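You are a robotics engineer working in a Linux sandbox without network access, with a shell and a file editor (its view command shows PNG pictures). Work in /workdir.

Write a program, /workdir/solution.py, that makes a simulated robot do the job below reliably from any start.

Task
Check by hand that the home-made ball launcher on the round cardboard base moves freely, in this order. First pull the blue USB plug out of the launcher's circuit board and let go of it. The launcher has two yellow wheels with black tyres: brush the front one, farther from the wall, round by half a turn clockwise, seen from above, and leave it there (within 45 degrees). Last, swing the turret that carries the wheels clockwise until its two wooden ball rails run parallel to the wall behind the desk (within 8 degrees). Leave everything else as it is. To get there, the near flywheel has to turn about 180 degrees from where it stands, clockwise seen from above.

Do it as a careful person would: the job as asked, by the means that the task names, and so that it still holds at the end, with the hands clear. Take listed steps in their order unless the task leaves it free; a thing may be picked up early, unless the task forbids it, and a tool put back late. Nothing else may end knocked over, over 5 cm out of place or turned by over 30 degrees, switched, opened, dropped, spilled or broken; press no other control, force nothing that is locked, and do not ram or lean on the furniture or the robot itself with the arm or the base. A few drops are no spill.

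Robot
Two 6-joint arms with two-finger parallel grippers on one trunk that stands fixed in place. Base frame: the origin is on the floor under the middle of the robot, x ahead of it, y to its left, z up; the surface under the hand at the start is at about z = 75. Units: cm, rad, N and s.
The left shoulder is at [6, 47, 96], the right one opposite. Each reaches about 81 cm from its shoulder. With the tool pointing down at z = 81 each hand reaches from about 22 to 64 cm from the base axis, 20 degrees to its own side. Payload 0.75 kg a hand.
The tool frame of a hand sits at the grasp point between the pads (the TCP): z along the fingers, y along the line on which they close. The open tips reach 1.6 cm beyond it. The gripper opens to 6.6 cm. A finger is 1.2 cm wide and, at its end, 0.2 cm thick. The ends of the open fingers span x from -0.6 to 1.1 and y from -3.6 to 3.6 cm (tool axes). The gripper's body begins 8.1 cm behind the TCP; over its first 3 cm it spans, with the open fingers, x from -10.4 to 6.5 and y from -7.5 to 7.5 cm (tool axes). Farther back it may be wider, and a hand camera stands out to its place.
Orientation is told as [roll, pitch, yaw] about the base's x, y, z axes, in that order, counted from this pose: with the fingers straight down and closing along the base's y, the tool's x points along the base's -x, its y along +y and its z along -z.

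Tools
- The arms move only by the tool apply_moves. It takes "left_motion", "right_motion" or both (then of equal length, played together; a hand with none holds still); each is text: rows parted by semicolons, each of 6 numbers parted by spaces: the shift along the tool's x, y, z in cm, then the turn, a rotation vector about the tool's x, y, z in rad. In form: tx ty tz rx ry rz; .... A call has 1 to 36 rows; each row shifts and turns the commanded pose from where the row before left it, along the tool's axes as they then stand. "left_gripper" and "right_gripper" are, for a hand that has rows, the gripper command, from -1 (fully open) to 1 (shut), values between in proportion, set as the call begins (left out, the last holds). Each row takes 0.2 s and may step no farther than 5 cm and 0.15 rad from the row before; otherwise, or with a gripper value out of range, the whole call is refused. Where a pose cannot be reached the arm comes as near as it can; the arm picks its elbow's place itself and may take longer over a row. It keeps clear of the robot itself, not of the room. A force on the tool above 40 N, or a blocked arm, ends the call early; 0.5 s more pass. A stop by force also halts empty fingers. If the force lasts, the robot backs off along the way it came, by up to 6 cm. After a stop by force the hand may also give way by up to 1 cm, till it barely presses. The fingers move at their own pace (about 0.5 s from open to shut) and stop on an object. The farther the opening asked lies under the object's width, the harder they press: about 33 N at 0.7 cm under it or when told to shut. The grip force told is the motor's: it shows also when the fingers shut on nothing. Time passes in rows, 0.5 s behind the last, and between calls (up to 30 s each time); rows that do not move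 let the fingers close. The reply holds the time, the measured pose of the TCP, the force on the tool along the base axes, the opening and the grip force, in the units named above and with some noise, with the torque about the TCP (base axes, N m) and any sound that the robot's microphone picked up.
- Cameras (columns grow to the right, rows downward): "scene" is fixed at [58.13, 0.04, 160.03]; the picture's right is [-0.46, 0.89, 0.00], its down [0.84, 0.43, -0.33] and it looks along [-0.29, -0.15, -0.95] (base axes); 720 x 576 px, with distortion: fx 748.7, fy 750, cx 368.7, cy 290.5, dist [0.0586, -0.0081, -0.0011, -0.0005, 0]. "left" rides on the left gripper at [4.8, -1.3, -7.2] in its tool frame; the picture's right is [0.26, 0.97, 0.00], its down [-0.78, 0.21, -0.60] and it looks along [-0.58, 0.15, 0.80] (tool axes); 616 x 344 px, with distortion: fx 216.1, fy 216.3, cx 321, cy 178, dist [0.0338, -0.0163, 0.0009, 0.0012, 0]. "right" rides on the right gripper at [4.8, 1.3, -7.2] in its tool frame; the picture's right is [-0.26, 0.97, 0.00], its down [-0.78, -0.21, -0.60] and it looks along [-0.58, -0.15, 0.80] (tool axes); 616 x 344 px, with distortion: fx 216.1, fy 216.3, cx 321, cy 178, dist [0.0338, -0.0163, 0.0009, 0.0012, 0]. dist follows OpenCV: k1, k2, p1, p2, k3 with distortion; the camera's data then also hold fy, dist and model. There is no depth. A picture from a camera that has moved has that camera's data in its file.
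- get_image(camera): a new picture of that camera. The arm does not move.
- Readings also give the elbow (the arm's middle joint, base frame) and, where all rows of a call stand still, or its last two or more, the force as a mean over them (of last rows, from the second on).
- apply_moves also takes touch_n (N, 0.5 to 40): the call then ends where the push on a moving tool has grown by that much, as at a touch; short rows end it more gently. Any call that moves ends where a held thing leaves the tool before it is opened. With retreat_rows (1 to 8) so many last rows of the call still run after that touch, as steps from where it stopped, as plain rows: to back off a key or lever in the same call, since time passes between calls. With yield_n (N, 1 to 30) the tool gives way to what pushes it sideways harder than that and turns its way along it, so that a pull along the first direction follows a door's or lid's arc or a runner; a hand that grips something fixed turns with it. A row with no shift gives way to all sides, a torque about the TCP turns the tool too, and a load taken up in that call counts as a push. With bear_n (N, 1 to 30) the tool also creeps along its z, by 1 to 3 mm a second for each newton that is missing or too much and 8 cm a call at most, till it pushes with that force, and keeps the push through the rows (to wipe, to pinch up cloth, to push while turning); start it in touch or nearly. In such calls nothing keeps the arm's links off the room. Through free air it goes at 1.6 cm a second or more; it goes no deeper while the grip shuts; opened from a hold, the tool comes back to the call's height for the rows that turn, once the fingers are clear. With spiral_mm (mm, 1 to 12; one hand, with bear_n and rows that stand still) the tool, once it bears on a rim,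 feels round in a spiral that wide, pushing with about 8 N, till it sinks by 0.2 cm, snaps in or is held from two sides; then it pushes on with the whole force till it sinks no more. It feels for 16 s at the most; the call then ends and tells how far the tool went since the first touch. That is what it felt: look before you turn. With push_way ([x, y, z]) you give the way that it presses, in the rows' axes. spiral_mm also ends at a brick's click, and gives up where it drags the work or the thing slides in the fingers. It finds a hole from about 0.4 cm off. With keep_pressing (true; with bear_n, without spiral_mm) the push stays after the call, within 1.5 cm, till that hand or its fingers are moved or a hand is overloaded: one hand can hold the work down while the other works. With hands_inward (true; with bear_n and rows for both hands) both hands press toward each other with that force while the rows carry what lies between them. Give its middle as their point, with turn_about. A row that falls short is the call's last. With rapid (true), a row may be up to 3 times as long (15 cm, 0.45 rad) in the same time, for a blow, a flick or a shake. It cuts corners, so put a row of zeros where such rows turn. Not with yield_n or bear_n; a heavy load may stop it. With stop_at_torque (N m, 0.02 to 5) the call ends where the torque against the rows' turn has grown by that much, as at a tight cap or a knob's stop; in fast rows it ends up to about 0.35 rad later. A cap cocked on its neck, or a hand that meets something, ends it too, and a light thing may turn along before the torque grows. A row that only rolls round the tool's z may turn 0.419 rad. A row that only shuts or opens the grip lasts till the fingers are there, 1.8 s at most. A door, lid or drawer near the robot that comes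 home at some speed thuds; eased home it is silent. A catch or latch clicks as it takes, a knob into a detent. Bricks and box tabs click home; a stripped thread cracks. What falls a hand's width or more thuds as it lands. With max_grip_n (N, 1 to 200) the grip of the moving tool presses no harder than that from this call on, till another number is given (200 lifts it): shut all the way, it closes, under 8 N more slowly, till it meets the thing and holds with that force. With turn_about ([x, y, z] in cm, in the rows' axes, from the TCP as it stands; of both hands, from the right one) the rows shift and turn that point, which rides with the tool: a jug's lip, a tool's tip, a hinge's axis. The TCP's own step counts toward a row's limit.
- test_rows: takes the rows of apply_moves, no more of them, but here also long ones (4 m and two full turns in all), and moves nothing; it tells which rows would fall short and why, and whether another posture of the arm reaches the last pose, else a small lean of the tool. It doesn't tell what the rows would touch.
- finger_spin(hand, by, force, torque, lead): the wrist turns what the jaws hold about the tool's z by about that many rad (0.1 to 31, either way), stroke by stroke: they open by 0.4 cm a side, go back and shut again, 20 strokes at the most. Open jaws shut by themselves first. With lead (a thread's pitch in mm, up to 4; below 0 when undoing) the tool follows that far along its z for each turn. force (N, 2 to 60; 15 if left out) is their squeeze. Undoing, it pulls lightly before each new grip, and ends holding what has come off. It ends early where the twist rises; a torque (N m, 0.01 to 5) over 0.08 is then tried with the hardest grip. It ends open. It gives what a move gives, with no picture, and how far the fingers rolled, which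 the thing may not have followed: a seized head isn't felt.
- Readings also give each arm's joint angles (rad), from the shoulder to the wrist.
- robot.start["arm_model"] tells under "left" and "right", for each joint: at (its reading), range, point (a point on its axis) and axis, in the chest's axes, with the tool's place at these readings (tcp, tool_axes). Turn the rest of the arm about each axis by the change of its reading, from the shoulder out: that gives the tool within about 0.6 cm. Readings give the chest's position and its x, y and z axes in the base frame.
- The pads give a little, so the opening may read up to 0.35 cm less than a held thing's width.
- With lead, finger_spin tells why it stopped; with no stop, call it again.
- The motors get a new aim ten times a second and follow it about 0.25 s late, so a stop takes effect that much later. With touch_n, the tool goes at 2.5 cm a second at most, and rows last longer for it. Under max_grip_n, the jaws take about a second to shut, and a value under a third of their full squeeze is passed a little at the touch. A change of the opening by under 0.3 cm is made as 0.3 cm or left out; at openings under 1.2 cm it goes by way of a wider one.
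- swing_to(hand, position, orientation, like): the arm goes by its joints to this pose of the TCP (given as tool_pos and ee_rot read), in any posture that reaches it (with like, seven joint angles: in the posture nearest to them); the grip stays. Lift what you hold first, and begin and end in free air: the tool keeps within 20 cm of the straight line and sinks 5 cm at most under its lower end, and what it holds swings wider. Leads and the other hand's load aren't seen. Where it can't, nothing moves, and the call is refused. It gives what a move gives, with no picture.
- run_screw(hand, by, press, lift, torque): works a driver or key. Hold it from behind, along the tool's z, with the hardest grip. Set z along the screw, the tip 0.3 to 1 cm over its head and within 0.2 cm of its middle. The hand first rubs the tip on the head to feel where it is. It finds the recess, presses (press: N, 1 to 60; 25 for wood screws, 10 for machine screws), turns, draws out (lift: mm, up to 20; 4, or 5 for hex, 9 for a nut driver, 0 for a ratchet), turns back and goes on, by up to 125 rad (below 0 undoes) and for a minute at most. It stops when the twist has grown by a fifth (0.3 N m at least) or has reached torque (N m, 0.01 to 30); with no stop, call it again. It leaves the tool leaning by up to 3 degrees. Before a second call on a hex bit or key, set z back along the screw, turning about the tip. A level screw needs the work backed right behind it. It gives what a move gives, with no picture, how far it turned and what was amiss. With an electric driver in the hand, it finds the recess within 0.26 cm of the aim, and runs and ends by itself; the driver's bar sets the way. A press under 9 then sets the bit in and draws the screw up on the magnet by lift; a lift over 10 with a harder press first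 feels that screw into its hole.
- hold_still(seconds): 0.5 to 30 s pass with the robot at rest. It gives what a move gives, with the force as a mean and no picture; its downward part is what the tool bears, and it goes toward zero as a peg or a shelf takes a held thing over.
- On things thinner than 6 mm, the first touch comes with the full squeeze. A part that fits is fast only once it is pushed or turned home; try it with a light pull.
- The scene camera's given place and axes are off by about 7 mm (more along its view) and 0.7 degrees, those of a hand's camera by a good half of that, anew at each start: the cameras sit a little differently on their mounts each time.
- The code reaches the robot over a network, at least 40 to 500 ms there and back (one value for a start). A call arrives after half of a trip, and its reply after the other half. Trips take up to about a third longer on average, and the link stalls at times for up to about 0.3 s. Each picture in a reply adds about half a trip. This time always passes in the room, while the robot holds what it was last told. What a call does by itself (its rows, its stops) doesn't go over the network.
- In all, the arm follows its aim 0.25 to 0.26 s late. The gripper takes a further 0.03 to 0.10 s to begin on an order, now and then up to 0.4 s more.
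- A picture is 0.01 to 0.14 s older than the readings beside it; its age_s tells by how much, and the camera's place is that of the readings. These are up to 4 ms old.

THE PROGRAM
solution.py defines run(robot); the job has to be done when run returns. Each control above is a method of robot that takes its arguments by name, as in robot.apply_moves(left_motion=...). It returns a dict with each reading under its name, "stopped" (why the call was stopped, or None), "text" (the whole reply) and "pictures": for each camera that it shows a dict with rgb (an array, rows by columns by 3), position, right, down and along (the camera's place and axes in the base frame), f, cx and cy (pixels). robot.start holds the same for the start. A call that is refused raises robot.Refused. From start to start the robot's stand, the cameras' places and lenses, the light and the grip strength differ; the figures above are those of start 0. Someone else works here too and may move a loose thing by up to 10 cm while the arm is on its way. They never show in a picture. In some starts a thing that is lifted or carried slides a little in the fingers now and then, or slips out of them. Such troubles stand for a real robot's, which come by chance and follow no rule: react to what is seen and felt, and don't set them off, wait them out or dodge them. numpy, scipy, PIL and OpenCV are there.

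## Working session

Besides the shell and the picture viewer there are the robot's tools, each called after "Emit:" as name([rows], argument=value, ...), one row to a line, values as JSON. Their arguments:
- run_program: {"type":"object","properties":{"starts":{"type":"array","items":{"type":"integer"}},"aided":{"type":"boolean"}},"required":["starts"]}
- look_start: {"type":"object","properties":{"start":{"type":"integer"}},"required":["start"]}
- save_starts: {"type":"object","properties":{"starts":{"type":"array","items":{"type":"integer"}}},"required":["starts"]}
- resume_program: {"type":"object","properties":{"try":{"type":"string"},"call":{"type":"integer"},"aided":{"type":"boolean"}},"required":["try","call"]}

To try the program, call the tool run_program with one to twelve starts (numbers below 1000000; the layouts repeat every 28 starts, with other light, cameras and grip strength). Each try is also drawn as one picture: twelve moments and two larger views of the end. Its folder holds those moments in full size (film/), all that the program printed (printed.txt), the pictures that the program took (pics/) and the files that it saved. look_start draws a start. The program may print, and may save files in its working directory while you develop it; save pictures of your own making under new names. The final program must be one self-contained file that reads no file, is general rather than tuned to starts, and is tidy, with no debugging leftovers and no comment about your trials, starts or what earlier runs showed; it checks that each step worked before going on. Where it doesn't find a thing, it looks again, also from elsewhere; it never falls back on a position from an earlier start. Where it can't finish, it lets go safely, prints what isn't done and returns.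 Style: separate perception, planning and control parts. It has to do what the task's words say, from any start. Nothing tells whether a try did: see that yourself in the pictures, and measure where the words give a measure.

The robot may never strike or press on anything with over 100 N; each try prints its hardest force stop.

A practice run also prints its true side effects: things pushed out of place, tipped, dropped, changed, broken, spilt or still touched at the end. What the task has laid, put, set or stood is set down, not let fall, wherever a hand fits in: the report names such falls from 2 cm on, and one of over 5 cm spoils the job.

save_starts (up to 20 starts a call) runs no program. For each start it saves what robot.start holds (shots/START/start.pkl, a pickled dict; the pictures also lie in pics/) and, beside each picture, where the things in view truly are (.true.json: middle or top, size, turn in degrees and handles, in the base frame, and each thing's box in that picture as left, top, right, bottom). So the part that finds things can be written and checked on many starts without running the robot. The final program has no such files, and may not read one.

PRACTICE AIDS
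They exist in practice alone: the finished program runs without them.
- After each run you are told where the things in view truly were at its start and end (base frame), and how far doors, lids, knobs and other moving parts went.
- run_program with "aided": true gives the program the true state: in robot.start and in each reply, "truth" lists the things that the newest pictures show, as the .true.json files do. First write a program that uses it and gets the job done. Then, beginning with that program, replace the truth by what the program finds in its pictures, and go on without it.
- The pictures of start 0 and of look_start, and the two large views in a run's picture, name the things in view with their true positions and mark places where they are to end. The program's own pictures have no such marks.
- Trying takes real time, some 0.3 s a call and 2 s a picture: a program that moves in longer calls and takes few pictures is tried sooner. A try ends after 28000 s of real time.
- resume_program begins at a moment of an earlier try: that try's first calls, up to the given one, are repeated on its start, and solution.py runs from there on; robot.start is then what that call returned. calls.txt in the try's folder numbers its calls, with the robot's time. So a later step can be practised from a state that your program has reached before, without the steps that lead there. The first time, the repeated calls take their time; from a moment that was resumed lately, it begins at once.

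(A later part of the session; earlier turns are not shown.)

Emit:
run_program(starts=[71,17,9,1111,303,65,404,48])

```text
start 71: the program ran to its end; ended at 232 s after 136 calls; force stops 0; side effects: none; picture: runs/056_start71/film.png
truly, at the start (base frame, cm): usb plug middle [50.3, -0.9, 76.7], turned -90.0 degrees; near flywheel middle [53.1, 5.1, 90.0], turned to -0.0 degrees (shut 0.0, open 360.0); launcher turret middle [54.3, 17.1, 97.4], turned to 20.0 degrees (shut 0.0, open 30.0); jumper wire middle [51.5, -0.6, 83.3]; jumper wire middle [52.0, -1.9, 83.2]; jumper wire middle [42.3, 12.7, 74.6]; jumper wire middle [42.0, 13.6, 74.1]; jumper wire middle [47.9, 11.5, 76.6]; jumper wire middle [47.5, 15.1, 75.9]; jumper wire middle [52.9, 4.8, 81.0]; jumper wire middle [46.8, 17.7, 75.2]; far flywheel middle [63.0, 8.7, 90.2], turned to -0.0 degrees (shut 0.0, open 360.0); jumper wire middle [49.2, 0.0, 77.6]; jumper wire middle [48.4, 0.1, 76.3]; jumper wire middle [50.2, -9.2, 75.5]; jumper wire middle [48.6, 3.1, 75.8]
truly, at the end (base frame, cm): usb plug middle [47.1, -1.1, 76.2], turned -93.0 degrees; near flywheel middle [52.4, 7.1, 90.0], turned to -170.9 degrees (shut 0.0, open 360.0); launcher turret middle [57.4, 18.1, 97.4], turned to 1.9 degrees (shut 0.0, open 30.0); jumper wire middle [50.5, 0.4, 83.3]; jumper wire middle [51.2, -1.1, 82.8]; jumper wire middle [46.9, 18.0, 75.3]; jumper wire middle [47.4, 15.0, 75.9]; string of hot glue middle [49.2, 26.3, 75.3], turned -90.0 degrees; jumper wire middle [42.0, 12.4, 74.8]; jumper wire middle [41.9, 13.6, 74.0]; jumper wire middle [48.9, -0.6, 77.5]; jumper wire middle [47.8, 11.5, 76.6]; jumper wire middle [49.9, -9.3, 75.5]; jumper wire middle [48.2,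 0.1, 76.3]; jumper wire middle [52.7, 4.7, 81.0]; jumper wire middle [54.2, -11.2, 76.2]
truly, parts that move: near flywheel turns from 0 (shut) to 360 (open) degrees: -0 at the start, -170.9 to 0.3 on the way, -170.9 at the end; launcher turret turns from 0 (shut) to 30 (open) degrees: 20 at the start, 1.9 to 20.3 on the way, 1.9 at the end; far flywheel turns from 0 (shut) to 360 (open) degrees: -0 at the start, -0 to -0 on the way, -0 at the end
Done: the plug is out, the wheel has turned by 170 degrees and the rails lie 1 degrees off the wall's line.

start 17: the program ran to its end; ended at 215 s after 135 calls; force stops 0; side effects: none; picture: runs/056_start17/film.png
truly, at the start (base frame, cm): usb plug middle [50.3, -0.9, 76.7], turned -90.0 degrees; near flywheel middle [53.1, 5.1, 90.0], turned to -0.0 degrees (shut 0.0, open 360.0); launcher turret middle [54.3, 17.1, 97.4], turned to 20.0 degrees (shut 0.0, open 30.0); jumper wire middle [42.3, 12.7, 74.6]; jumper wire middle [51.5, -0.7, 83.3]; jumper wire middle [42.0, 13.6, 74.1]; jumper wire middle [47.9, 11.5, 76.6]; jumper wire middle [52.9, 4.8, 81.0]; jumper wire middle [47.5, 15.1, 75.9]; jumper wire middle [52.0, -1.9, 83.2]; jumper wire middle [46.8, 17.7, 75.2]; far flywheel middle [63.0, 8.6, 90.2], turned to -0.0 degrees (shut 0.0, open 360.0); jumper wire middle [49.2, 0.0, 77.6]; jumper wire middle [48.6, 3.1, 75.8]; jumper wire middle [48.4, 0.1, 76.3]; AA battery middle [57.4, 18.8, 76.6], turned -92.0 degrees
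truly, at the end (base frame, cm): usb plug middle [47.0, -1.2, 76.1], turned -91.0 degrees; near flywheel middle [52.7, 7.6, 90.0], turned to -166.8 degrees (shut 0.0, open 360.0); launcher turret middle [57.7, 18.7, 97.4], turned to 1.7 degrees (shut 0.0, open 30.0); jumper wire middle [50.9, 0.9, 83.3]; jumper wire middle [51.6, -0.6, 82.8]; jumper wire middle [42.1, 12.9, 75.5]; jumper wire middle [46.9, 17.8, 75.2]; jumper wire middle [47.7, 15.5, 75.9]; string of hot glue middle [49.2, 26.3, 75.3], turned -90.0 degrees; jumper wire middle [49.4, 0.0, 77.5]; jumper wire middle [42.1, 13.8, 74.0]; jumper wire middle [50.4, -8.8, 75.5]; jumper wire middle [48.0, 12.1, 76.7]; jumper wire middle [48.4, -0.1, 76.2]; jumper wire middle [53.1, 5.2, 81.0]; jumper wire middle [54.7, -10.6, 76.3]
truly, parts that move: near flywheel turns from 0 (shut) to 360 (open) degrees: -0 at the start, -166.8 to -0 on the way, -166.8 at the end; launcher turret turns from 0 (shut) to 30 (open) degrees: 20 at the start, 1.7 to 21.7 on the way, 1.7 at the end; far flywheel turns from 0 (shut) to 360 (open) degrees: -0 at the start, -1 to -0 on the way, -1 at the end
Done: the plug is out, the wheel has turned by 167 degrees and the rails lie 1 degrees off the wall's line.

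start 9: the program ran to its end; ended at 196 s after 121 calls; force stops 0; side effects: none; picture: runs/056_start9/film.png
truly, at the start (base frame, cm): usb plug middle [45.3, -5.9, 76.7], turned -90.0 degrees; near flywheel middle [48.1, 0.1, 90.0], turned to -0.0 degrees (shut 0.0, open 360.0); launcher turret middle [49.3, 12.1, 97.4], turned to 20.0 degrees (shut 0.0, open 30.0); jumper wire middle [42.9, 6.5, 76.6]; jumper wire middle [42.5, 10.1, 75.9]; jumper wire middle [47.0, -6.9, 83.2]; jumper wire middle [46.5, -5.7, 83.3]; jumper wire middle [37.3, 7.7, 74.6]; jumper wire middle [41.8, 12.7, 75.2]; far flywheel middle [58.0, 3.6, 90.2], turned to -0.0 degrees (shut 0.0, open 360.0); jumper wire middle [47.9, -0.2, 81.0]; jumper wire middle [37.0, 8.6, 74.1]; jumper wire middle [43.6, -1.9, 75.8]; jumper wire middle [44.2, -5.0, 77.6]; AA battery middle [52.4, 13.8, 76.6], turned -92.0 degrees; jumper wire middle [45.2, -14.2, 75.5]
truly, at the end (base frame, cm): usb plug middle [42.2, -6.0, 76.2], turned -92.0 degrees; near flywheel middle [47.5, 1.9, 90.0], turned to -173.0 degrees (shut 0.0, open 360.0); launcher turret middle [52.2, 13.1, 97.4], turned to 3.4 degrees (shut 0.0, open 30.0); jumper wire middle [45.6, -4.7, 83.3]; jumper wire middle [46.3, -6.2, 82.8]; jumper wire middle [37.0, 7.9, 75.4]; jumper wire middle [41.8, 12.6, 75.2]; jumper wire middle [42.5, 10.0, 75.9]; jumper wire middle [37.0, 8.5, 73.9]; jumper wire middle [42.8, 6.7, 76.7]; jumper wire middle [44.1, -5.5, 77.5]; jumper wire middle [45.1, -14.3, 75.5]; jumper wire middle [43.3, -5.0, 76.2]; jumper wire middle [47.8, -0.3, 81.0]; jumper wire middle [49.4, -16.2, 76.2]; jumper wire middle [43.5, -2.0, 75.8]
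truly, parts that move: near flywheel turns from 0 (shut) to 360 (open) degrees: -0 at the start, -173 to -0 on the way, -173 at the end; launcher turret turns from 0 (shut) to 30 (open) degrees: 20 at the start, 2.4 to 20.1 on the way, 3.4 at the end; far flywheel turns from 0 (shut) to 360 (open) degrees: -0 at the start, -0.8 to -0 on the way, -0.8 at the end
Done: the plug is out, the wheel has turned by 172 degrees and the rails lie 2 degrees off the wall's line.

start 1111: the program ran to its end; ended at 258 s after 138 calls; force stops 0; side effects: none; picture: runs/056_start1111/film.png
truly, at the start (base frame, cm): usb plug middle [50.3, -0.9, 76.7], turned -90.0 degrees; near flywheel middle [53.1, 5.1, 90.0], turned to -0.0 degrees (shut 0.0, open 360.0); launcher turret middle [54.3, 17.1, 97.4], turned to 20.0 degrees (shut 0.0, open 30.0); jumper wire middle [51.5, -0.6, 83.3]; jumper wire middle [52.0, -1.9, 83.2]; jumper wire middle [42.3, 12.7, 74.6]; jumper wire middle [42.0, 13.6, 74.1]; jumper wire middle [47.9, 11.5, 76.6]; jumper wire middle [47.5, 15.1, 75.9]; jumper wire middle [46.8, 17.7, 75.2]; jumper wire middle [52.9, 4.8, 81.0]; jumper wire middle [49.2, 0.0, 77.6]; jumper wire middle [50.2, -9.2, 75.5]; jumper wire middle [48.4, 0.1, 76.3]; far flywheel middle [63.0, 8.7, 90.2], turned to -0.0 degrees (shut 0.0, open 360.0); jumper wire middle [48.6, 3.1, 75.8]
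truly, at the end (base frame, cm): usb plug middle [47.2, -0.8, 76.3], turned -91.0 degrees; near flywheel middle [52.5, 7.1, 90.0], turned to -170.1 degrees (shut 0.0, open 360.0); launcher turret middle [57.3, 18.2, 97.4], turned to 2.3 degrees (shut 0.0, open 30.0); jumper wire middle [50.7, 0.4, 83.3]; jumper wire middle [51.4, -1.1, 82.8]; jumper wire middle [46.8, 17.7, 75.2]; string of hot glue middle [49.2, 26.3, 75.3], turned -90.0 degrees; jumper wire middle [47.5, 15.0, 75.9]; jumper wire middle [42.1, 12.4, 74.9]; jumper wire middle [42.0, 13.6, 74.0]; jumper wire middle [49.1, -0.5, 77.5]; jumper wire middle [47.8, 11.5, 76.6]; jumper wire middle [50.2, -9.3, 75.5]; jumper wire middle [48.4, 0.1, 76.2]; jumper wire middle [52.8, 4.8, 81.0]; jumper wire middle [54.5, -11.1, 76.2]
truly, parts that move: near flywheel turns from 0 (shut) to 360 (open) degrees: -0 at the start, -170.1 to -0 on the way, -170.1 at the end; launcher turret turns from 0 (shut) to 30 (open) degrees: 20 at the start, 2.3 to 20.8 on the way, 2.3 at the end; far flywheel turns from 0 (shut) to 360 (open) degrees: -0 at the start, -0.5 to -0 on the way, -0.5 at the end
Done: the plug is out, the wheel has turned by 170 degrees and the rails lie 1 degrees off the wall's line.

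start 303: the program ran to its end; ended at 284 s after 138 calls; force stops 0; side effects: none; picture: runs/056_start303/film.png
truly, at the start (base frame, cm): usb plug middle [50.3, -0.9, 76.7], turned -90.0 degrees; near flywheel middle [53.1, 5.1, 90.0], turned to -0.0 degrees (shut 0.0, open 360.0); launcher turret middle [54.3, 17.1, 97.4], turned to 20.0 degrees (shut 0.0, open 30.0); jumper wire middle [52.0, -1.9, 83.2]; jumper wire middle [42.3, 12.7, 74.6]; jumper wire middle [51.5, -0.7, 83.3]; jumper wire middle [42.0, 13.6, 74.1]; jumper wire middle [47.9, 11.5, 76.6]; jumper wire middle [47.5, 15.1, 75.9]; jumper wire middle [46.8, 17.7, 75.2]; jumper wire middle [50.2, -9.2, 75.5]; jumper wire middle [52.9, 4.8, 81.0]; jumper wire middle [54.6, -11.1, 76.2]; hot glue stick middle [56.8, -18.9, 76.3], turned -16.0 degrees; hot glue stick middle [57.1, -17.7, 76.3], turned -16.0 degrees; hot glue stick middle [57.4, -16.5, 76.3], turned -16.0 degrees
truly, at the end (base frame, cm): usb plug middle [46.9, -0.8, 76.2], turned -92.0 degrees; near flywheel middle [52.4, 7.0, 90.0], turned to -172.0 degrees (shut 0.0, open 360.0); launcher turret middle [57.3, 18.0, 97.4], turned to 2.2 degrees (shut 0.0, open 30.0); jumper wire middle [50.5, 0.3, 83.3]; jumper wire middle [51.1, -1.2, 82.8]; jumper wire middle [46.8, 17.6, 75.2]; string of hot glue middle [49.2, 26.3, 75.3], turned -90.0 degrees; jumper wire middle [47.4, 14.9, 75.9]; jumper wire middle [42.0, 12.3, 74.9]; jumper wire middle [41.9, 13.5, 74.0]; jumper wire middle [48.9, -0.6, 77.5]; jumper wire middle [47.7, 11.3, 76.6]; jumper wire middle [49.9, -9.4, 75.5]; jumper wire middle [48.1, 0.0, 76.2]; jumper wire middle [52.7, 4.6, 81.0]; jumper wire middle [54.2, -11.3, 76.2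]
truly, parts that move: near flywheel turns from 0 (shut) to 360 (open) degrees: -0 at the start, -172 to -0 on the way, -172 at the end; launcher turret turns from 0 (shut) to 30 (open) degrees: 20 at the start, 2.2 to 21.8 on the way, 2.2 at the end; far flywheel turns from 0 (shut) to 360 (open) degrees: -0 at the start, -0.1 to -0 on the way, -0.1 at the end
Done: the plug is out, the wheel has turned by 171 degrees and the rails lie 1 degrees off the wall's line.

start 65: the program ran to its end; ended at 207 s after 121 calls; force stops 0; side effects: none; picture: runs/056_start65/film.png
truly, at the start (base frame, cm): usb plug middle [45.3, -5.9, 76.7], turned -90.0 degrees; near flywheel middle [48.1, 0.1, 90.0], turned to -0.0 degrees (shut 0.0, open 360.0); launcher turret middle [49.3, 12.1, 97.4], turned to 20.0 degrees (shut 0.0, open 30.0); jumper wire middle [42.9, 6.5, 76.6]; jumper wire middle [47.9, -0.2, 81.0]; jumper wire middle [42.5, 10.1, 75.9]; jumper wire middle [46.5, -5.7, 83.3]; jumper wire middle [37.3, 7.7, 74.6]; jumper wire middle [37.0, 8.6, 74.1]; jumper wire middle [41.8, 12.7, 75.2]; far flywheel middle [58.0, 3.6, 90.2], turned to -0.0 degrees (shut 0.0, open 360.0); jumper wire middle [47.0, -6.9, 83.2]; jumper wire middle [43.6, -1.9, 75.8]; jumper wire middle [44.2, -5.0, 77.6]; jumper wire middle [43.4, -4.9, 76.3]; AA battery middle [52.4, 13.8, 76.6], turned -92.0 degrees
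truly, at the end (base frame, cm): usb plug middle [42.3, -6.3, 76.3], turned -96.0 degrees; near flywheel middle [47.4, 1.9, 90.0], turned to -173.3 degrees (shut 0.0, open 360.0); launcher turret middle [52.2, 13.0, 97.4], turned to 3.2 degrees (shut 0.0, open 30.0); jumper wire middle [45.4, -4.7, 83.3]; jumper wire middle [46.1, -6.2, 82.9]; jumper wire middle [42.0, 13.4, 75.4]; jumper wire middle [42.4, 10.0, 75.9]; jumper wire middle [37.0, 7.5, 74.8]; string of hot glue middle [44.2, 21.3, 75.3], turned -90.0 degrees; jumper wire middle [36.9, 8.6, 74.0]; jumper wire middle [42.7, 6.7, 76.6]; jumper wire middle [43.8, -5.5, 77.5]; jumper wire middle [44.8, -14.3, 75.5]; jumper wire middle [43.1, -4.9, 76.2]; jumper wire middle [47.6, -0.3, 81.0]; jumper wire middle [49.1, -16.2, 76.2]
truly, parts that move: near flywheel turns from 0 (shut) to 360 (open) degrees: -0 at the start, -173.4 to 0.5 on the way, -173.3 at the end; launcher turret turns from 0 (shut) to 30 (open) degrees: 20 at the start, 3.2 to 20 on the way, 3.2 at the end; far flywheel turns from 0 (shut) to 360 (open) degrees: -0 at the start, -0 to 0.1 on the way, 0.1 at the end
Done: the plug is out, the wheel has turned by 173 degrees and the rails lie 1 degrees off the wall's line.

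start 404: the program ran to its end; ended at 209 s after 117 calls; force stops 0; side effects: none; picture: runs/056_start404/film.png
truly, at the start (base frame, cm): usb plug middle [50.3, -5.9, 76.7], turned -90.0 degrees; near flywheel middle [53.1, 0.1, 90.0], turned to -0.0 degrees (shut 0.0, open 360.0); launcher turret middle [54.3, 12.1, 97.4], turned to 20.0 degrees (shut 0.0, open 30.0); jumper wire middle [51.5, -5.7, 83.3]; jumper wire middle [52.0, -6.9, 83.2]; jumper wire middle [49.2, -5.0, 77.6]; jumper wire middle [50.2, -14.2, 75.5]; jumper wire middle [42.3, 7.7, 74.6]; jumper wire middle [48.4, -4.9, 76.3]; jumper wire middle [42.0, 8.6, 74.1]; jumper wire middle [47.9, 6.5, 76.6]; jumper wire middle [52.9, -0.2, 81.0]; jumper wire middle [47.5, 10.1, 75.9]; jumper wire middle [46.8, 12.7, 75.2]; jumper wire middle [48.6, -1.9, 75.8]; jumper wire middle [54.6, -16.1, 76.2]
truly, at the end (base frame, cm): usb plug middle [47.0, -6.0, 76.2], turned -94.0 degrees; near flywheel middle [52.3, 2.1, 90.0], turned to -172.7 degrees (shut 0.0, open 360.0); launcher turret middle [57.3, 13.1, 97.4], turned to 2.3 degrees (shut 0.0, open 30.0); jumper wire middle [50.4, -4.6, 83.3]; jumper wire middle [51.1, -6.1, 82.8]; jumper wire middle [46.8, 12.8, 75.2]; jumper wire middle [47.4, 10.0, 75.9]; string of hot glue middle [49.2, 21.3, 75.3], turned -90.0 degrees; jumper wire middle [42.0, 7.6, 74.8]; jumper wire middle [41.9, 8.6, 74.0]; jumper wire middle [48.8, -5.5, 77.5]; jumper wire middle [47.7, 6.3, 76.6]; jumper wire middle [49.8, -14.3, 75.5]; jumper wire middle [48.1, -4.9, 76.2]; jumper wire middle [52.6, -0.3, 81.0]; jumper wire middle [54.1, -16.2, 76.2]
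truly, parts that move: near flywheel turns from 0 (shut) to 360 (open) degrees: -0 at the start, -173 to 1.7 on the way, -172.7 at the end; launcher turret turns from 0 (shut) to 30 (open) degrees: 20 at the start, 2.3 to 20.1 on the way, 2.3 at the end; far flywheel turns from 0 (shut) to 360 (open) degrees: -0 at the start, -0 to 0.3 on the way, 0.2 at the end
Done: the plug is out, the wheel has turned by 172 degrees and the rails lie 0 degrees off the wall's line.

start 48: the program ran to its end; ended at 248 s after 141 calls; force stops 0; side effects: none; picture: runs/056_start48/film.png
truly, at the start (base frame, cm): usb plug middle [50.3, -0.9, 76.7], turned -90.0 degrees; near flywheel middle [53.1, 5.1, 90.0], turned to -0.0 degrees (shut 0.0, open 360.0); launcher turret middle [54.3, 17.1, 97.4], turned to 20.0 degrees (shut 0.0, open 30.0); jumper wire middle [51.5, -0.6, 83.3]; jumper wire middle [42.3, 12.7, 74.6]; jumper wire middle [47.9, 11.5, 76.6]; jumper wire middle [42.0, 13.6, 74.1]; jumper wire middle [52.9, 4.8, 81.0]; jumper wire middle [52.0, -1.9, 83.2]; jumper wire middle [47.5, 15.1, 75.9]; jumper wire middle [46.8, 17.7, 75.2]; jumper wire middle [49.2, 0.0, 77.6]; jumper wire middle [48.6, 3.1, 75.8]; jumper wire middle [48.4, 0.1, 76.3]; far flywheel middle [63.0, 8.7, 90.2], turned to -0.0 degrees (shut 0.0, open 360.0); AA battery middle [57.4, 18.8, 76.6], turned -92.0 degrees
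truly, at the end (base frame, cm): usb plug middle [47.2, -1.0, 76.2], turned -93.0 degrees; near flywheel middle [52.5, 7.2, 90.0], turned to -170.0 degrees (shut 0.0, open 360.0); launcher turret middle [57.5, 18.2, 97.4], turned to 1.5 degrees (shut 0.0, open 30.0); jumper wire middle [50.7, 0.5, 83.3]; jumper wire middle [51.4, -1.0, 82.8]; jumper wire middle [47.4, 19.0, 75.4]; jumper wire middle [47.5, 15.1, 75.9]; string of hot glue middle [49.2, 26.3, 75.3], turned -90.0 degrees; jumper wire middle [42.2, 12.5, 74.7]; jumper wire middle [42.0, 13.6, 74.0]; jumper wire middle [49.2, -0.5, 77.5]; jumper wire middle [47.8, 11.5, 76.6]; jumper wire middle [50.2, -9.2, 75.5]; jumper wire middle [48.4, 0.3, 76.3]; jumper wire middle [52.9, 4.8, 81.0]; jumper wire middle [54.5, -11.1, 76.2]
truly, parts that move: near flywheel turns from 0 (shut) to 360 (open) degrees: -0 at the start, -170 to 0.1 on the way, -170 at the end; launcher turret turns from 0 (shut) to 30 (open) degrees: 20 at the start, 1.5 to 21.8 on the way, 1.5 at the end; far flywheel turns from 0 (shut) to 360 (open) degrees: -0 at the start, -0.2 to 0.1 on the way, -0.2 at the end
Done: the plug is out, the wheel has turned by 169 degrees and the rails lie 1 degrees off the wall's line.
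```

Emit:
run_program(starts=[72,73,74,75,76,77,78,79,80,81,82,83])

```text
start 72: the program ran to its end; ended at 275 s after 133 calls; force stops 0; side effects: none; picture: runs/057_start72/film.png
truly, at the start (base frame, cm): usb plug middle [50.3, -5.9, 76.7], turned -90.0 degrees; near flywheel middle [53.1, 0.1, 90.0], turned to -0.0 degrees (shut 0.0, open 360.0); launcher turret middle [54.3, 12.1, 97.4], turned to 20.0 degrees (shut 0.0, open 30.0); jumper wire middle [42.3, 7.7, 74.6]; jumper wire middle [42.0, 8.6, 74.1]; jumper wire middle [47.5, 10.1, 75.9]; jumper wire middle [46.8, 12.7, 75.2]; jumper wire middle [47.9, 6.5, 76.6]; jumper wire middle [52.9, -0.2, 81.0]; jumper wire middle [51.5, -5.6, 83.3]; far flywheel middle [63.0, 3.7, 90.2], turned to -0.0 degrees (shut 0.0, open 360.0); jumper wire middle [52.0, -6.9, 83.2]; jumper wire middle [48.6, -1.9, 75.8]; jumper wire middle [49.2, -5.0, 77.6]; AA battery middle [57.4, 13.8, 76.6], turned -92.0 degrees; jumper wire middle [48.4, -4.9, 76.3]
truly, at the end (base frame, cm): usb plug middle [46.6, -6.3, 76.1], turned -98.0 degrees; near flywheel middle [52.3, 1.9, 90.0], turned to -166.1 degrees (shut 0.0, open 360.0); launcher turret middle [57.0, 13.0, 97.4], turned to 3.6 degrees (shut 0.0, open 30.0); jumper wire middle [50.4, -4.7, 83.3]; jumper wire middle [51.0, -6.2, 82.9]; jumper wire middle [46.7, 12.7, 75.2]; jumper wire middle [42.0, 7.5, 74.9]; jumper wire middle [47.3, 10.0, 75.9]; jumper wire middle [41.8, 8.7, 74.0]; string of hot glue middle [49.2, 21.3, 75.3], turned -90.0 degrees; jumper wire middle [47.6, 6.6, 76.6]; jumper wire middle [48.8, -5.7, 77.5]; jumper wire middle [49.7, -14.3, 75.5]; jumper wire middle [48.0, -4.9, 76.2]; jumper wire middle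 [52.5, -0.3, 81.0]; jumper wire middle [54.0, -16.2, 76.2]
truly, parts that move: near flywheel turns from 0 (shut) to 360 (open) degrees: -0 at the start, -166.1 to 1.5 on the way, -166.1 at the end; launcher turret turns from 0 (shut) to 30 (open) degrees: 20 at the start, 3.6 to 20 on the way, 3.6 at the end; far flywheel turns from 0 (shut) to 360 (open) degrees: -0 at the start, -0.5 to -0 on the way, -0.5 at the end
Done: the plug is out, the wheel has turned by 166 degrees and the rails lie 2 degrees off the wall's line.

start 73: the program ran to its end; ended at 240 s after 130 calls; force stops 0; side effects: none; picture: runs/057_start73/film.png
truly, at the start (base frame, cm): usb plug middle [50.3, -0.9, 76.7], turned -90.0 degrees; near flywheel middle [53.1, 5.1, 90.0], turned to -0.0 degrees (shut 0.0, open 360.0); launcher turret middle [54.3, 17.1, 97.4], turned to 20.0 degrees (shut 0.0, open 30.0); jumper wire middle [42.3, 12.7, 74.6]; jumper wire middle [42.0, 13.6, 74.1]; jumper wire middle [47.9, 11.5, 76.6]; jumper wire middle [47.5, 15.1, 75.9]; jumper wire middle [51.5, -0.7, 83.3]; jumper wire middle [46.8, 17.7, 75.2]; jumper wire middle [52.9, 4.8, 81.0]; jumper wire middle [52.0, -1.9, 83.2]; far flywheel middle [63.0, 8.6, 90.2], turned to -0.0 degrees (shut 0.0, open 360.0); jumper wire middle [48.6, 3.1, 75.8]; jumper wire middle [49.2, 0.0, 77.6]; jumper wire middle [48.4, 0.1, 76.3]; jumper wire middle [50.2, -9.2, 75.5]
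truly, at the end (base frame, cm): usb plug middle [47.1, -1.0, 76.2], turned -95.0 degrees; near flywheel middle [52.5, 7.0, 90.0], turned to -174.2 degrees (shut 0.0, open 360.0); launcher turret middle [57.3, 18.1, 97.4], turned to 2.8 degrees (shut 0.0, open 30.0); jumper wire middle [50.6, 0.4, 83.3]; jumper wire middle [51.3, -1.1, 82.8]; jumper wire middle [46.8, 17.7, 75.2]; jumper wire middle [42.1, 12.4, 75.2]; jumper wire middle [47.5, 15.0, 75.9]; string of hot glue middle [49.2, 26.3, 75.3], turned -90.0 degrees; jumper wire middle [49.1, -0.6, 77.5]; jumper wire middle [41.9, 13.5, 74.0]; jumper wire middle [50.1, -9.3, 75.5]; jumper wire middle [47.8, 11.5, 76.6]; jumper wire middle [48.3, 0.2, 76.3]; jumper wire middle [52.8, 4.8, 81.0]; jumper wire middle [54.4, -11.1, 76.2]
truly, parts that move: near flywheel turns from 0 (shut) to 360 (open) degrees: -0 at the start, -174.2 to -0 on the way, -174.2 at the end; launcher turret turns from 0 (shut) to 30 (open) degrees: 20 at the start, 2.8 to 20.7 on the way, 2.8 at the end; far flywheel turns from 0 (shut) to 360 (open) degrees: -0 at the start, -0.9 to -0 on the way, -0.9 at the end
Done: the plug is out, the wheel has turned by 174 degrees and the rails lie 1 degrees off the wall's line.

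start 74: the program ran to its end; ended at 229 s after 118 calls; force stops 0; side effects: none; picture: runs/057_start74/film.png
truly, at the start (base frame, cm): usb plug middle [50.3, -5.9, 76.7], turned -90.0 degrees; near flywheel middle [53.1, 0.1, 90.0], turned to -0.0 degrees (shut 0.0, open 360.0); launcher turret middle [54.3, 12.1, 97.4], turned to 20.0 degrees (shut 0.0, open 30.0); jumper wire middle [42.3, 7.7, 74.6]; jumper wire middle [51.5, -5.7, 83.3]; jumper wire middle [47.9, 6.5, 76.6]; jumper wire middle [42.0, 8.6, 74.1]; jumper wire middle [52.9, -0.2, 81.0]; jumper wire middle [47.5, 10.1, 75.9]; jumper wire middle [52.0, -6.9, 83.2]; jumper wire middle [46.8, 12.7, 75.2]; far flywheel middle [63.0, 3.6, 90.2], turned to -0.0 degrees (shut 0.0, open 360.0); jumper wire middle [49.2, -5.0, 77.6]; jumper wire middle [48.6, -1.9, 75.8]; jumper wire middle [48.4, -4.9, 76.3]; jumper wire middle [50.2, -14.2, 75.5]
truly, at the end (base frame, cm): usb plug middle [47.0, -6.0, 76.2], turned -94.0 degrees; near flywheel middle [52.4, 2.1, 90.0], turned to -173.7 degrees (shut 0.0, open 360.0); launcher turret middle [57.2, 13.2, 97.4], turned to 2.7 degrees (shut 0.0, open 30.0); jumper wire middle [50.5, -4.5, 83.3]; jumper wire middle [51.2, -6.0, 82.9]; jumper wire middle [46.7, 12.7, 75.2]; jumper wire middle [42.0, 7.6, 75.0]; jumper wire middle [47.4, 10.1, 75.9]; jumper wire middle [41.9, 8.6, 74.0]; string of hot glue middle [49.2, 21.3, 75.3], turned -90.0 degrees; jumper wire middle [47.7, 6.3, 76.6]; jumper wire middle [49.0, -5.4, 77.5]; jumper wire middle [50.0, -14.2, 75.5]; jumper wire middle [48.3, -4.9, 76.2]; jumper wire middle [52.7, -0.2, 81.0]; jumper wire middle [54.3, -16.1, 76.2]
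truly, parts that move: near flywheel turns from 0 (shut) to 360 (open) degrees: -0 at the start, -173.7 to 0.4 on the way, -173.7 at the end; launcher turret turns from 0 (shut) to 30 (open) degrees: 20 at the start, 2.7 to 20 on the way, 2.7 at the end; far flywheel turns from 0 (shut) to 360 (open) degrees: -0 at the start, -0.2 to -0 on the way, -0.2 at the end
Done: the plug is out, the wheel has turned by 173 degrees and the rails lie 1 degrees off the wall's line.

start 75: the program ran to its end; ended at 241 s after 125 calls; force stops 0; side effects: none; picture: runs/057_start75/film.png
truly, at the start (base frame, cm): usb plug middle [50.3, -0.9, 76.7], turned -90.0 degrees; near flywheel middle [53.1, 5.1, 90.0], turned to -0.0 degrees (shut 0.0, open 360.0); launcher turret middle [54.3, 17.1, 97.4], turned to 20.0 degrees (shut 0.0, open 30.0); jumper wire middle [42.3, 12.7, 74.6]; jumper wire middle [51.5, -0.7, 83.3]; jumper wire middle [42.0, 13.6, 74.1]; jumper wire middle [52.0, -1.9, 83.2]; jumper wire middle [47.9, 11.5, 76.6]; jumper wire middle [52.9, 4.8, 81.0]; jumper wire middle [47.5, 15.1, 75.9]; jumper wire middle [46.8, 17.7, 75.2]; jumper wire middle [49.2, 0.0, 77.6]; jumper wire middle [48.6, 3.1, 75.8]; jumper wire middle [50.2, -9.2, 75.5]; jumper wire middle [48.4, 0.1, 76.3]; far flywheel middle [63.0, 8.6, 90.2], turned to -0.0 degrees (shut 0.0, open 360.0)
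truly, at the end (base frame, cm): usb plug middle [47.3, -0.9, 76.3], turned -93.0 degrees; near flywheel middle [52.5, 7.3, 90.0], turned to -174.7 degrees (shut 0.0, open 360.0); launcher turret middle [57.6, 18.3, 97.4], turned to 1.1 degrees (shut 0.0, open 30.0); jumper wire middle [50.6, 0.6, 83.3]; jumper wire middle [51.3, -0.9, 82.8]; jumper wire middle [46.8, 17.7, 75.2]; string of hot glue middle [49.2, 26.3, 75.3], turned -90.0 degrees; jumper wire middle [42.1, 12.8, 75.1]; jumper wire middle [47.5, 15.1, 75.9]; jumper wire middle [42.0, 13.7, 74.0]; jumper wire middle [49.1, -0.4, 77.5]; jumper wire middle [47.8, 11.6, 76.6]; jumper wire middle [50.1, -9.2, 75.5]; jumper wire middle [48.4, 0.1, 76.3]; jumper wire middle [52.8, 4.8, 81.0]; jumper wire middle [54.5, -11.0, 76.2]
truly, parts that move: near flywheel turns from 0 (shut) to 360 (open) degrees: -0 at the start, -174.8 to -0 on the way, -174.7 at the end; launcher turret turns from 0 (shut) to 30 (open) degrees: 20 at the start, 1.1 to 20.4 on the way, 1.1 at the end; far flywheel turns from 0 (shut) to 360 (open) degrees: -0 at the start, -0 to 0.1 on the way, 0.1 at the end
Done: the plug is out, the wheel has turned by 174 degrees and the rails lie 1 degrees off the wall's line.

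start 76: the program ran to its end; ended at 237 s after 124 calls; force stops 0; side effects: none; picture: runs/057_start76/film.png
truly, at the start (base frame, cm): usb plug middle [50.3, -0.9, 76.7], turned -90.0 degrees; near flywheel middle [53.1, 5.1, 90.0], turned to -0.0 degrees (shut 0.0, open 360.0); launcher turret middle [54.3, 17.1, 97.4], turned to 20.0 degrees (shut 0.0, open 30.0); jumper wire middle [42.3, 12.7, 74.6]; jumper wire middle [42.0, 13.6, 74.1]; jumper wire middle [47.9, 11.5, 76.6]; jumper wire middle [47.5, 15.1, 75.9]; jumper wire middle [46.8, 17.7, 75.2]; jumper wire middle [51.5, -0.6, 83.3]; jumper wire middle [52.9, 4.8, 81.0]; jumper wire middle [52.0, -1.9, 83.2]; jumper wire middle [48.6, 3.1, 75.8]; jumper wire middle [49.2, 0.0, 77.6]; far flywheel middle [63.0, 8.7, 90.2], turned to -0.0 degrees (shut 0.0, open 360.0); jumper wire middle [48.4, 0.1, 76.3]; AA battery middle [57.4, 18.8, 76.6], turned -92.0 degrees
truly, at the end (base frame, cm): usb plug middle [47.0, -0.9, 76.2], turned -93.0 degrees; near flywheel middle [52.3, 7.5, 90.0], turned to -170.9 degrees (shut 0.0, open 360.0); launcher turret middle [57.4, 18.4, 97.4], turned to 1.4 degrees (shut 0.0, open 30.0); jumper wire middle [50.4, 0.8, 83.3]; jumper wire middle [51.1, -0.7, 82.8]; jumper wire middle [46.6, 17.7, 74.9]; jumper wire middle [47.3, 15.3, 75.9]; jumper wire middle [42.0, 13.1, 74.6]; jumper wire middle [41.8, 13.9, 74.0]; string of hot glue middle [49.2, 26.3, 75.3], turned -90.0 degrees; jumper wire middle [48.8, -0.2, 77.5]; jumper wire middle [47.7, 11.7, 76.6]; jumper wire middle [49.8, -9.0, 75.5]; jumper wire middle [48.1, 0.4, 76.2]; jumper wire middle [52.6, 5.0, 81.0]; jumper wire middle [54.1, -10.9, 76.3]
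truly, parts that move: near flywheel turns from 0 (shut) to 360 (open) degrees: -0 at the start, -171 to 0.1 on the way, -170.9 at the end; launcher turret turns from 0 (shut) to 30 (open) degrees: 20 at the start, 1.4 to 21.9 on the way, 1.4 at the end; far flywheel turns from 0 (shut) to 360 (open) degrees: -0 at the start, -0.3 to -0 on the way, -0.3 at the end
Done: the plug is out, the wheel has turned by 170 degrees and the rails lie 1 degrees off the wall's line.

start 77: the program ran to its end; ended at 278 s after 141 calls; force stops 0; side effects: none; picture: runs/057_start77/film.png
truly, at the start (base frame, cm): usb plug middle [50.3, -0.9, 76.7], turned -90.0 degrees; near flywheel middle [53.1, 5.1, 90.0], turned to -0.0 degrees (shut 0.0, open 360.0); launcher turret middle [54.3, 17.1, 97.4], turned to 20.0 degrees (shut 0.0, open 30.0); jumper wire middle [47.5, 15.1, 75.9]; jumper wire middle [46.8, 17.7, 75.2]; jumper wire middle [42.3, 12.7, 74.6]; jumper wire middle [47.9, 11.5, 76.6]; jumper wire middle [42.0, 13.6, 74.1]; string of hot glue middle [49.2, 26.3, 75.3], turned -90.0 degrees; jumper wire middle [52.9, 4.8, 81.0]; jumper wire middle [52.0, -1.9, 83.2]; jumper wire middle [51.5, -0.6, 83.3]; far flywheel middle [63.0, 8.7, 90.2], turned to -0.0 degrees (shut 0.0, open 360.0); jumper wire middle [50.2, -9.2, 75.5]; AA battery middle [57.4, 18.8, 76.6], turned -92.0 degrees; jumper wire middle [54.6, -11.0, 76.2]
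truly, at the end (base frame, cm): usb plug middle [47.2, -1.0, 76.2], turned -92.0 degrees; near flywheel middle [52.5, 7.2, 90.0], turned to -167.9 degrees (shut 0.0, open 360.0); launcher turret middle [57.5, 18.2, 97.4], turned to 1.7 degrees (shut 0.0, open 30.0); jumper wire middle [50.7, 0.5, 83.3]; jumper wire middle [51.4, -1.0, 82.8]; jumper wire middle [46.8, 17.7, 75.2]; jumper wire middle [42.1, 12.4, 75.1]; jumper wire middle [47.5, 15.1, 75.9]; string of hot glue middle [49.2, 26.3, 75.3], turned -90.0 degrees; jumper wire middle [41.9, 13.6, 74.0]; jumper wire middle [47.8, 11.5, 76.6]; jumper wire middle [49.1, -0.5, 77.5]; jumper wire middle [50.2, -9.2, 75.5]; jumper wire middle [48.4, 0.1, 76.3]; jumper wire middle [52.8, 4.8, 81.0]; jumper wire middle [54.5, -11.1, 76.2]
truly, parts that move: near flywheel turns from 0 (shut) to 360 (open) degrees: -0 at the start, -168 to -0 on the way, -167.9 at the end; launcher turret turns from 0 (shut) to 30 (open) degrees: 20 at the start, 1.7 to 21.5 on the way, 1.7 at the end; far flywheel turns from 0 (shut) to 360 (open) degrees: -0 at the start, -0.7 to -0 on the way, -0.6 at the end
Done: the plug is out, the wheel has turned by 166 degrees and the rails lie 1 degrees off the wall's line.

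start 78: the program ran to its end; ended at 212 s after 133 calls; force stops 0; side effects: none; picture: runs/057_start78/film.png
truly, at the start (base frame, cm): usb plug middle [50.3, -0.9, 76.7], turned -90.0 degrees; near flywheel middle [53.1, 5.1, 90.0], turned to -0.0 degrees (shut 0.0, open 360.0); launcher turret middle [54.3, 17.1, 97.4], turned to 20.0 degrees (shut 0.0, open 30.0); jumper wire middle [42.3, 12.7, 74.6]; jumper wire middle [42.0, 13.6, 74.1]; jumper wire middle [47.9, 11.5, 76.6]; jumper wire middle [47.5, 15.1, 75.9]; jumper wire middle [46.8, 17.7, 75.2]; jumper wire middle [51.5, -0.6, 83.3]; jumper wire middle [52.9, 4.8, 81.0]; jumper wire middle [52.0, -1.9, 83.2]; jumper wire middle [48.6, 3.1, 75.8]; jumper wire middle [49.2, 0.0, 77.6]; jumper wire middle [48.4, 0.1, 76.3]; far flywheel middle [63.0, 8.7, 90.2], turned to -0.0 degrees (shut 0.0, open 360.0); string of hot glue middle [49.2, 26.3, 75.3], turned -90.0 degrees
truly, at the end (base frame, cm): usb plug middle [47.1, -0.9, 76.2], turned -92.0 degrees; near flywheel middle [52.5, 7.0, 90.0], turned to -170.0 degrees (shut 0.0, open 360.0); launcher turret middle [57.2, 18.1, 97.4], turned to 2.9 degrees (shut 0.0, open 30.0); jumper wire middle [50.6, 0.4, 83.3]; jumper wire middle [51.3, -1.1, 82.8]; jumper wire middle [42.0, 12.5, 75.3]; jumper wire middle [46.8, 17.7, 75.2]; jumper wire middle [47.4, 15.0, 75.9]; string of hot glue middle [49.2, 26.3, 75.3], turned -90.0 degrees; jumper wire middle [41.9, 13.6, 74.0]; jumper wire middle [49.0, -0.5, 77.5]; jumper wire middle [47.8, 11.4, 76.7]; jumper wire middle [50.0, -9.3, 75.5]; jumper wire middle [48.3, 0.1, 76.2]; jumper wire middle [52.8, 4.8, 81.0]; jumper wire middle [54.4, -11.1, 76.2]
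truly, parts that move: near flywheel turns from 0 (shut) to 360 (open) degrees: -0 at the start, -170 to -0 on the way, -170 at the end; launcher turret turns from 0 (shut) to 30 (open) degrees: 20 at the start, 2.9 to 20.7 on the way, 2.9 at the end; far flywheel turns from 0 (shut) to 360 (open) degrees: -0 at the start, -0.1 to -0 on the way, -0.1 at the end
Done: the plug is out, the wheel has turned by 169 degrees and the rails lie 1 degrees off the wall's line.

start 79: the program ran to its end; ended at 238 s after 124 calls; force stops 0; side effects: none; picture: runs/057_start79/film.png
truly, at the start (base frame, cm): usb plug middle [50.3, -0.9, 76.7], turned -90.0 degrees; near flywheel middle [53.1, 5.1, 90.0], turned to -0.0 degrees (shut 0.0, open 360.0); launcher turret middle [54.3, 17.1, 97.4], turned to 20.0 degrees (shut 0.0, open 30.0); jumper wire middle [52.0, -1.9, 83.2]; jumper wire middle [51.5, -0.7, 83.3]; jumper wire middle [42.3, 12.7, 74.6]; jumper wire middle [42.0, 13.6, 74.1]; jumper wire middle [47.9, 11.5, 76.6]; jumper wire middle [47.5, 15.1, 75.9]; jumper wire middle [46.8, 17.7, 75.2]; jumper wire middle [52.9, 4.8, 81.0]; far flywheel middle [63.0, 8.6, 90.2], turned to -0.0 degrees (shut 0.0, open 360.0); jumper wire middle [49.2, 0.0, 77.6]; jumper wire middle [48.6, 3.1, 75.8]; jumper wire middle [50.2, -9.2, 75.5]; jumper wire middle [48.4, 0.1, 76.3]
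truly, at the end (base frame, cm): usb plug middle [47.0, -1.1, 76.3], turned -93.0 degrees; near flywheel middle [52.2, 7.0, 90.0], turned to -173.5 degrees (shut 0.0, open 360.0); launcher turret middle [57.4, 18.0, 97.4], turned to 1.9 degrees (shut 0.0, open 30.0); jumper wire middle [50.2, 0.4, 83.3]; jumper wire middle [50.9, -1.2, 82.8]; jumper wire middle [46.8, 17.9, 75.3]; jumper wire middle [47.3, 15.0, 75.9]; string of hot glue middle [49.2, 26.3, 75.3], turned -90.0 degrees; jumper wire middle [41.9, 12.1, 75.1]; jumper wire middle [41.8, 13.7, 74.0]; jumper wire middle [48.7, -0.6, 77.5]; jumper wire middle [49.6, -9.3, 75.5]; jumper wire middle [47.6, 11.4, 76.6]; jumper wire middle [47.9, 0.0, 76.2]; jumper wire middle [53.9, -11.3, 76.2]; jumper wire middle [52.5, 4.6, 81.0]
truly, parts that move: near flywheel turns from 0 (shut) to 360 (open) degrees: -0 at the start, -173.5 to -0 on the way, -173.5 at the end; launcher turret turns from 0 (shut) to 30 (open) degrees: 20 at the start, 1.9 to 20.3 on the way, 1.9 at the end; far flywheel turns from 0 (shut) to 360 (open) degrees: -0 at the start, -0.3 to -0 on the way, -0.3 at the end
Done: the plug is out, the wheel has turned by 173 degrees and the rails lie 1 degrees off the wall's line.

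start 80: the program ran to its end; ended at 273 s after 145 calls; force stops 0; side effects: none; picture: runs/057_start80/film.png
truly, at the start (base frame, cm): usb plug middle [50.3, -0.9, 76.7], turned -90.0 degrees; near flywheel middle [53.1, 5.1, 90.0], turned to -0.0 degrees (shut 0.0, open 360.0); launcher turret middle [54.3, 17.1, 97.4], turned to 20.0 degrees (shut 0.0, open 30.0); jumper wire middle [52.0, -1.9, 83.2]; jumper wire middle [51.5, -0.7, 83.3]; jumper wire middle [50.2, -9.2, 75.5]; jumper wire middle [42.3, 12.7, 74.6]; jumper wire middle [49.2, 0.0, 77.6]; jumper wire middle [42.0, 13.6, 74.1]; jumper wire middle [48.4, 0.1, 76.3]; jumper wire middle [54.6, -11.1, 76.2]; jumper wire middle [47.9, 11.5, 76.6]; jumper wire middle [52.9, 4.8, 81.0]; jumper wire middle [47.5, 15.1, 75.9]; hot glue stick middle [56.8, -18.9, 76.3], turned -16.0 degrees; hot glue stick middle [57.1, -17.7, 76.3], turned -16.0 degrees
truly, at the end (base frame, cm): usb plug middle [47.2, -0.8, 76.3], turned -90.0 degrees; near flywheel middle [52.5, 7.3, 90.0], turned to -174.1 degrees (shut 0.0, open 360.0); launcher turret middle [57.6, 18.3, 97.4], turned to 0.7 degrees (shut 0.0, open 30.0); jumper wire middle [50.6, 0.6, 83.3]; jumper wire middle [51.3, -0.9, 82.8]; jumper wire middle [42.1, 13.1, 75.3]; jumper wire middle [46.8, 17.8, 75.2]; jumper wire middle [47.4, 15.0, 75.9]; string of hot glue middle [49.2, 26.3, 75.3], turned -90.0 degrees; jumper wire middle [42.0, 13.5, 73.9]; jumper wire middle [47.8, 11.7, 76.7]; jumper wire middle [49.1, -0.5, 77.5]; jumper wire middle [50.1, -9.2, 75.6]; jumper wire middle [48.4, 0.1, 76.2]; jumper wire middle [52.8, 4.8, 81.0]; jumper wire middle [54.5, -11.1, 76.2]
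truly, parts that move: near flywheel turns from 0 (shut) to 360 (open) degrees: -0 at the start, -174.2 to 1.6 on the way, -174.1 at the end; launcher turret turns from 0 (shut) to 30 (open) degrees: 20 at the start, 0.7 to 20.7 on the way, 0.7 at the end; far flywheel turns from 0 (shut) to 360 (open) degrees: -0 at the start, -0.1 to 1 on the way, 1 at the end
Done: the plug is out, the wheel has turned by 173 degrees and the rails lie 0 degrees off the wall's line.

start 81: the program ran to its end; ended at 260 s after 139 calls; force stops 0; side effects: none; picture: runs/057_start81/film.png
truly, at the start (base frame, cm): usb plug middle [50.3, -0.9, 76.7], turned -90.0 degrees; near flywheel middle [53.1, 5.1, 90.0], turned to -0.0 degrees (shut 0.0, open 360.0); launcher turret middle [54.3, 17.1, 97.4], turned to 20.0 degrees (shut 0.0, open 30.0); jumper wire middle [42.3, 12.7, 74.6]; jumper wire middle [42.0, 13.6, 74.1]; jumper wire middle [52.0, -1.9, 83.2]; jumper wire middle [47.9, 11.5, 76.6]; jumper wire middle [51.5, -0.7, 83.3]; jumper wire middle [47.5, 15.1, 75.9]; jumper wire middle [46.8, 17.7, 75.2]; jumper wire middle [52.9, 4.8, 81.0]; jumper wire middle [50.2, -9.2, 75.5]; jumper wire middle [54.6, -11.1, 76.2]; hot glue stick middle [56.8, -18.9, 76.3], turned -16.0 degrees; hot glue stick middle [57.1, -17.7, 76.3], turned -16.0 degrees; jumper wire middle [48.6, 3.1, 75.8]
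truly, at the end (base frame, cm): usb plug middle [47.0, -0.9, 76.2], turned -96.0 degrees; near flywheel middle [52.7, 7.0, 90.0], turned to -172.6 degrees (shut 0.0, open 360.0); launcher turret middle [57.2, 18.2, 97.4], turned to 3.9 degrees (shut 0.0, open 30.0); jumper wire middle [50.8, 0.5, 83.3]; jumper wire middle [51.5, -1.0, 82.9]; jumper wire middle [47.2, 18.5, 75.4]; string of hot glue middle [49.2, 26.3, 75.3], turned -90.0 degrees; jumper wire middle [47.6, 15.1, 75.9]; jumper wire middle [42.2, 12.6, 74.8]; jumper wire middle [42.1, 13.7, 74.0]; jumper wire middle [48.0, 11.5, 76.6]; jumper wire middle [49.3, -0.4, 77.5]; jumper wire middle [50.3, -9.1, 75.5]; jumper wire middle [48.5, 0.2, 76.3]; jumper wire middle [53.0, 4.9, 81.0]; jumper wire middle [54.6, -11.0, 76.3]
truly, parts that move: near flywheel turns from 0 (shut) to 360 (open) degrees: -0 at the start, -172.6 to 0.3 on the way, -172.6 at the end; launcher turret turns from 0 (shut) to 30 (open) degrees: 20 at the start, 3.9 to 21 on the way, 3.9 at the end; far flywheel turns from 0 (shut) to 360 (open) degrees: -0 at the start, -1.1 to 0.1 on the way, -1.1 at the end
Done: the plug is out, the wheel has turned by 172 degrees and the rails lie 2 degrees off the wall's line.

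start 82: the program ran to its end; ended at 272 s after 138 calls; force stops 0; side effects: none; picture: runs/057_start82/film.png
truly, at the start (base frame, cm): usb plug middle [50.3, -0.9, 76.7], turned -90.0 degrees; near flywheel middle [53.1, 5.1, 90.0], turned to -0.0 degrees (shut 0.0, open 360.0); launcher turret middle [54.3, 17.1, 97.4], turned to 20.0 degrees (shut 0.0, open 30.0); jumper wire middle [52.0, -1.9, 83.2]; jumper wire middle [51.5, -0.6, 83.3]; jumper wire middle [49.2, 0.0, 77.6]; jumper wire middle [50.2, -9.2, 75.5]; jumper wire middle [48.4, 0.1, 76.3]; jumper wire middle [52.9, 4.8, 81.0]; jumper wire middle [54.6, -11.0, 76.2]; jumper wire middle [48.6, 3.1, 75.8]; sensor lead middle [57.9, -3.6, 77.9]; hot glue stick middle [56.8, -18.8, 76.3], turned -16.0 degrees; hot glue stick middle [57.1, -17.7, 76.3], turned -16.0 degrees; sensor lead middle [58.2, -3.6, 78.0]; hot glue stick middle [57.4, -16.5, 76.3], turned -16.0 degrees
truly, at the end (base frame, cm): usb plug middle [47.4, -0.7, 76.3], turned -91.0 degrees; near flywheel middle [52.6, 7.2, 90.0], turned to -171.6 degrees (shut 0.0, open 360.0); launcher turret middle [57.4, 18.3, 97.4], turned to 2.1 degrees (shut 0.0, open 30.0); jumper wire middle [50.8, 0.5, 83.3]; jumper wire middle [51.5, -1.0, 82.8]; jumper wire middle [46.8, 17.7, 75.2]; jumper wire middle [42.1, 12.5, 75.2]; jumper wire middle [47.5, 15.1, 75.9]; string of hot glue middle [49.2, 26.3, 75.3], turned -90.0 degrees; jumper wire middle [42.0, 13.5, 74.0]; jumper wire middle [47.9, 11.5, 76.6]; jumper wire middle [49.2, -0.4, 77.5]; jumper wire middle [50.3, -9.2, 75.5]; jumper wire middle [48.5, 0.1, 76.3]; jumper wire middle [52.9, 4.8, 81.0]; jumper wire middle [54.6, -11.0, 76.3]
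truly, parts that move: near flywheel turns from 0 (shut) to 360 (open) degrees: -0 at the start, -171.6 to -0 on the way, -171.6 at the end; launcher turret turns from 0 (shut) to 30 (open) degrees: 20 at the start, 2.1 to 21.8 on the way, 2.1 at the end; far flywheel turns from 0 (shut) to 360 (open) degrees: -0 at the start, -0.9 to -0 on the way, -0.9 at the end
Done: the plug is out, the wheel has turned by 171 degrees and the rails lie 1 degrees off the wall's line.

start 83: the program ran to its end; ended at 247 s after 139 calls; force stops 0; side effects: none; picture: runs/057_start83/film.png
truly, at the start (base frame, cm): usb plug middle [50.3, -0.9, 76.7], turned -90.0 degrees; near flywheel middle [53.1, 5.1, 90.0], turned to -0.0 degrees (shut 0.0, open 360.0); launcher turret middle [54.3, 17.1, 97.4], turned to 20.0 degrees (shut 0.0, open 30.0); jumper wire middle [52.0, -1.9, 83.2]; jumper wire middle [51.5, -0.7, 83.3]; jumper wire middle [50.2, -9.2, 75.5]; jumper wire middle [54.6, -11.1, 76.2]; hot glue stick middle [56.8, -18.9, 76.3], turned -16.0 degrees; hot glue stick middle [57.1, -17.7, 76.3], turned -16.0 degrees; hot glue stick middle [57.4, -16.5, 76.3], turned -16.0 degrees; jumper wire middle [49.2, 0.0, 77.6]; opened glue stick pack middle [57.4, -15.1, 76.0], turned -106.0 degrees; jumper wire middle [48.4, 0.1, 76.3]; sensor lead middle [57.9, -3.6, 77.9]; sensor lead middle [58.2, -3.6, 78.0]; sensor lead middle [58.4, -3.6, 78.0]
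truly, at the end (base frame, cm): usb plug middle [47.3, -1.0, 76.3], turned -97.0 degrees; near flywheel middle [52.6, 7.1, 90.0], turned to -174.5 degrees (shut 0.0, open 360.0); launcher turret middle [57.3, 18.2, 97.4], turned to 2.7 degrees (shut 0.0, open 30.0); jumper wire middle [50.7, 0.4, 83.3]; jumper wire middle [51.4, -1.1, 82.8]; jumper wire middle [42.2, 13.6, 75.5]; jumper wire middle [46.8, 17.6, 75.2]; jumper wire middle [47.5, 15.0, 75.9]; string of hot glue middle [49.2, 26.3, 75.3], turned -90.0 degrees; jumper wire middle [47.9, 12.2, 76.8]; jumper wire middle [42.0, 13.5, 74.0]; jumper wire middle [49.2, -0.5, 77.5]; jumper wire middle [50.2, -9.2, 75.5]; jumper wire middle [48.5, 0.2, 76.3]; jumper wire middle [52.9, 4.8, 81.0]; jumper wire middle [54.6, -11.1, 76.2]
truly, parts that move: near flywheel turns from 0 (shut) to 360 (open) degrees: -0 at the start, -174.5 to -0 on the way, -174.5 at the end; launcher turret turns from 0 (shut) to 30 (open) degrees: 20 at the start, 2.7 to 22.3 on the way, 2.7 at the end; far flywheel turns from 0 (shut) to 360 (open) degrees: -0 at the start, -0.6 to -0 on the way, -0.6 at the end
Done: the plug is out, the wheel has turned by 173 degrees and the rails lie 1 degrees off the wall's line.
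```

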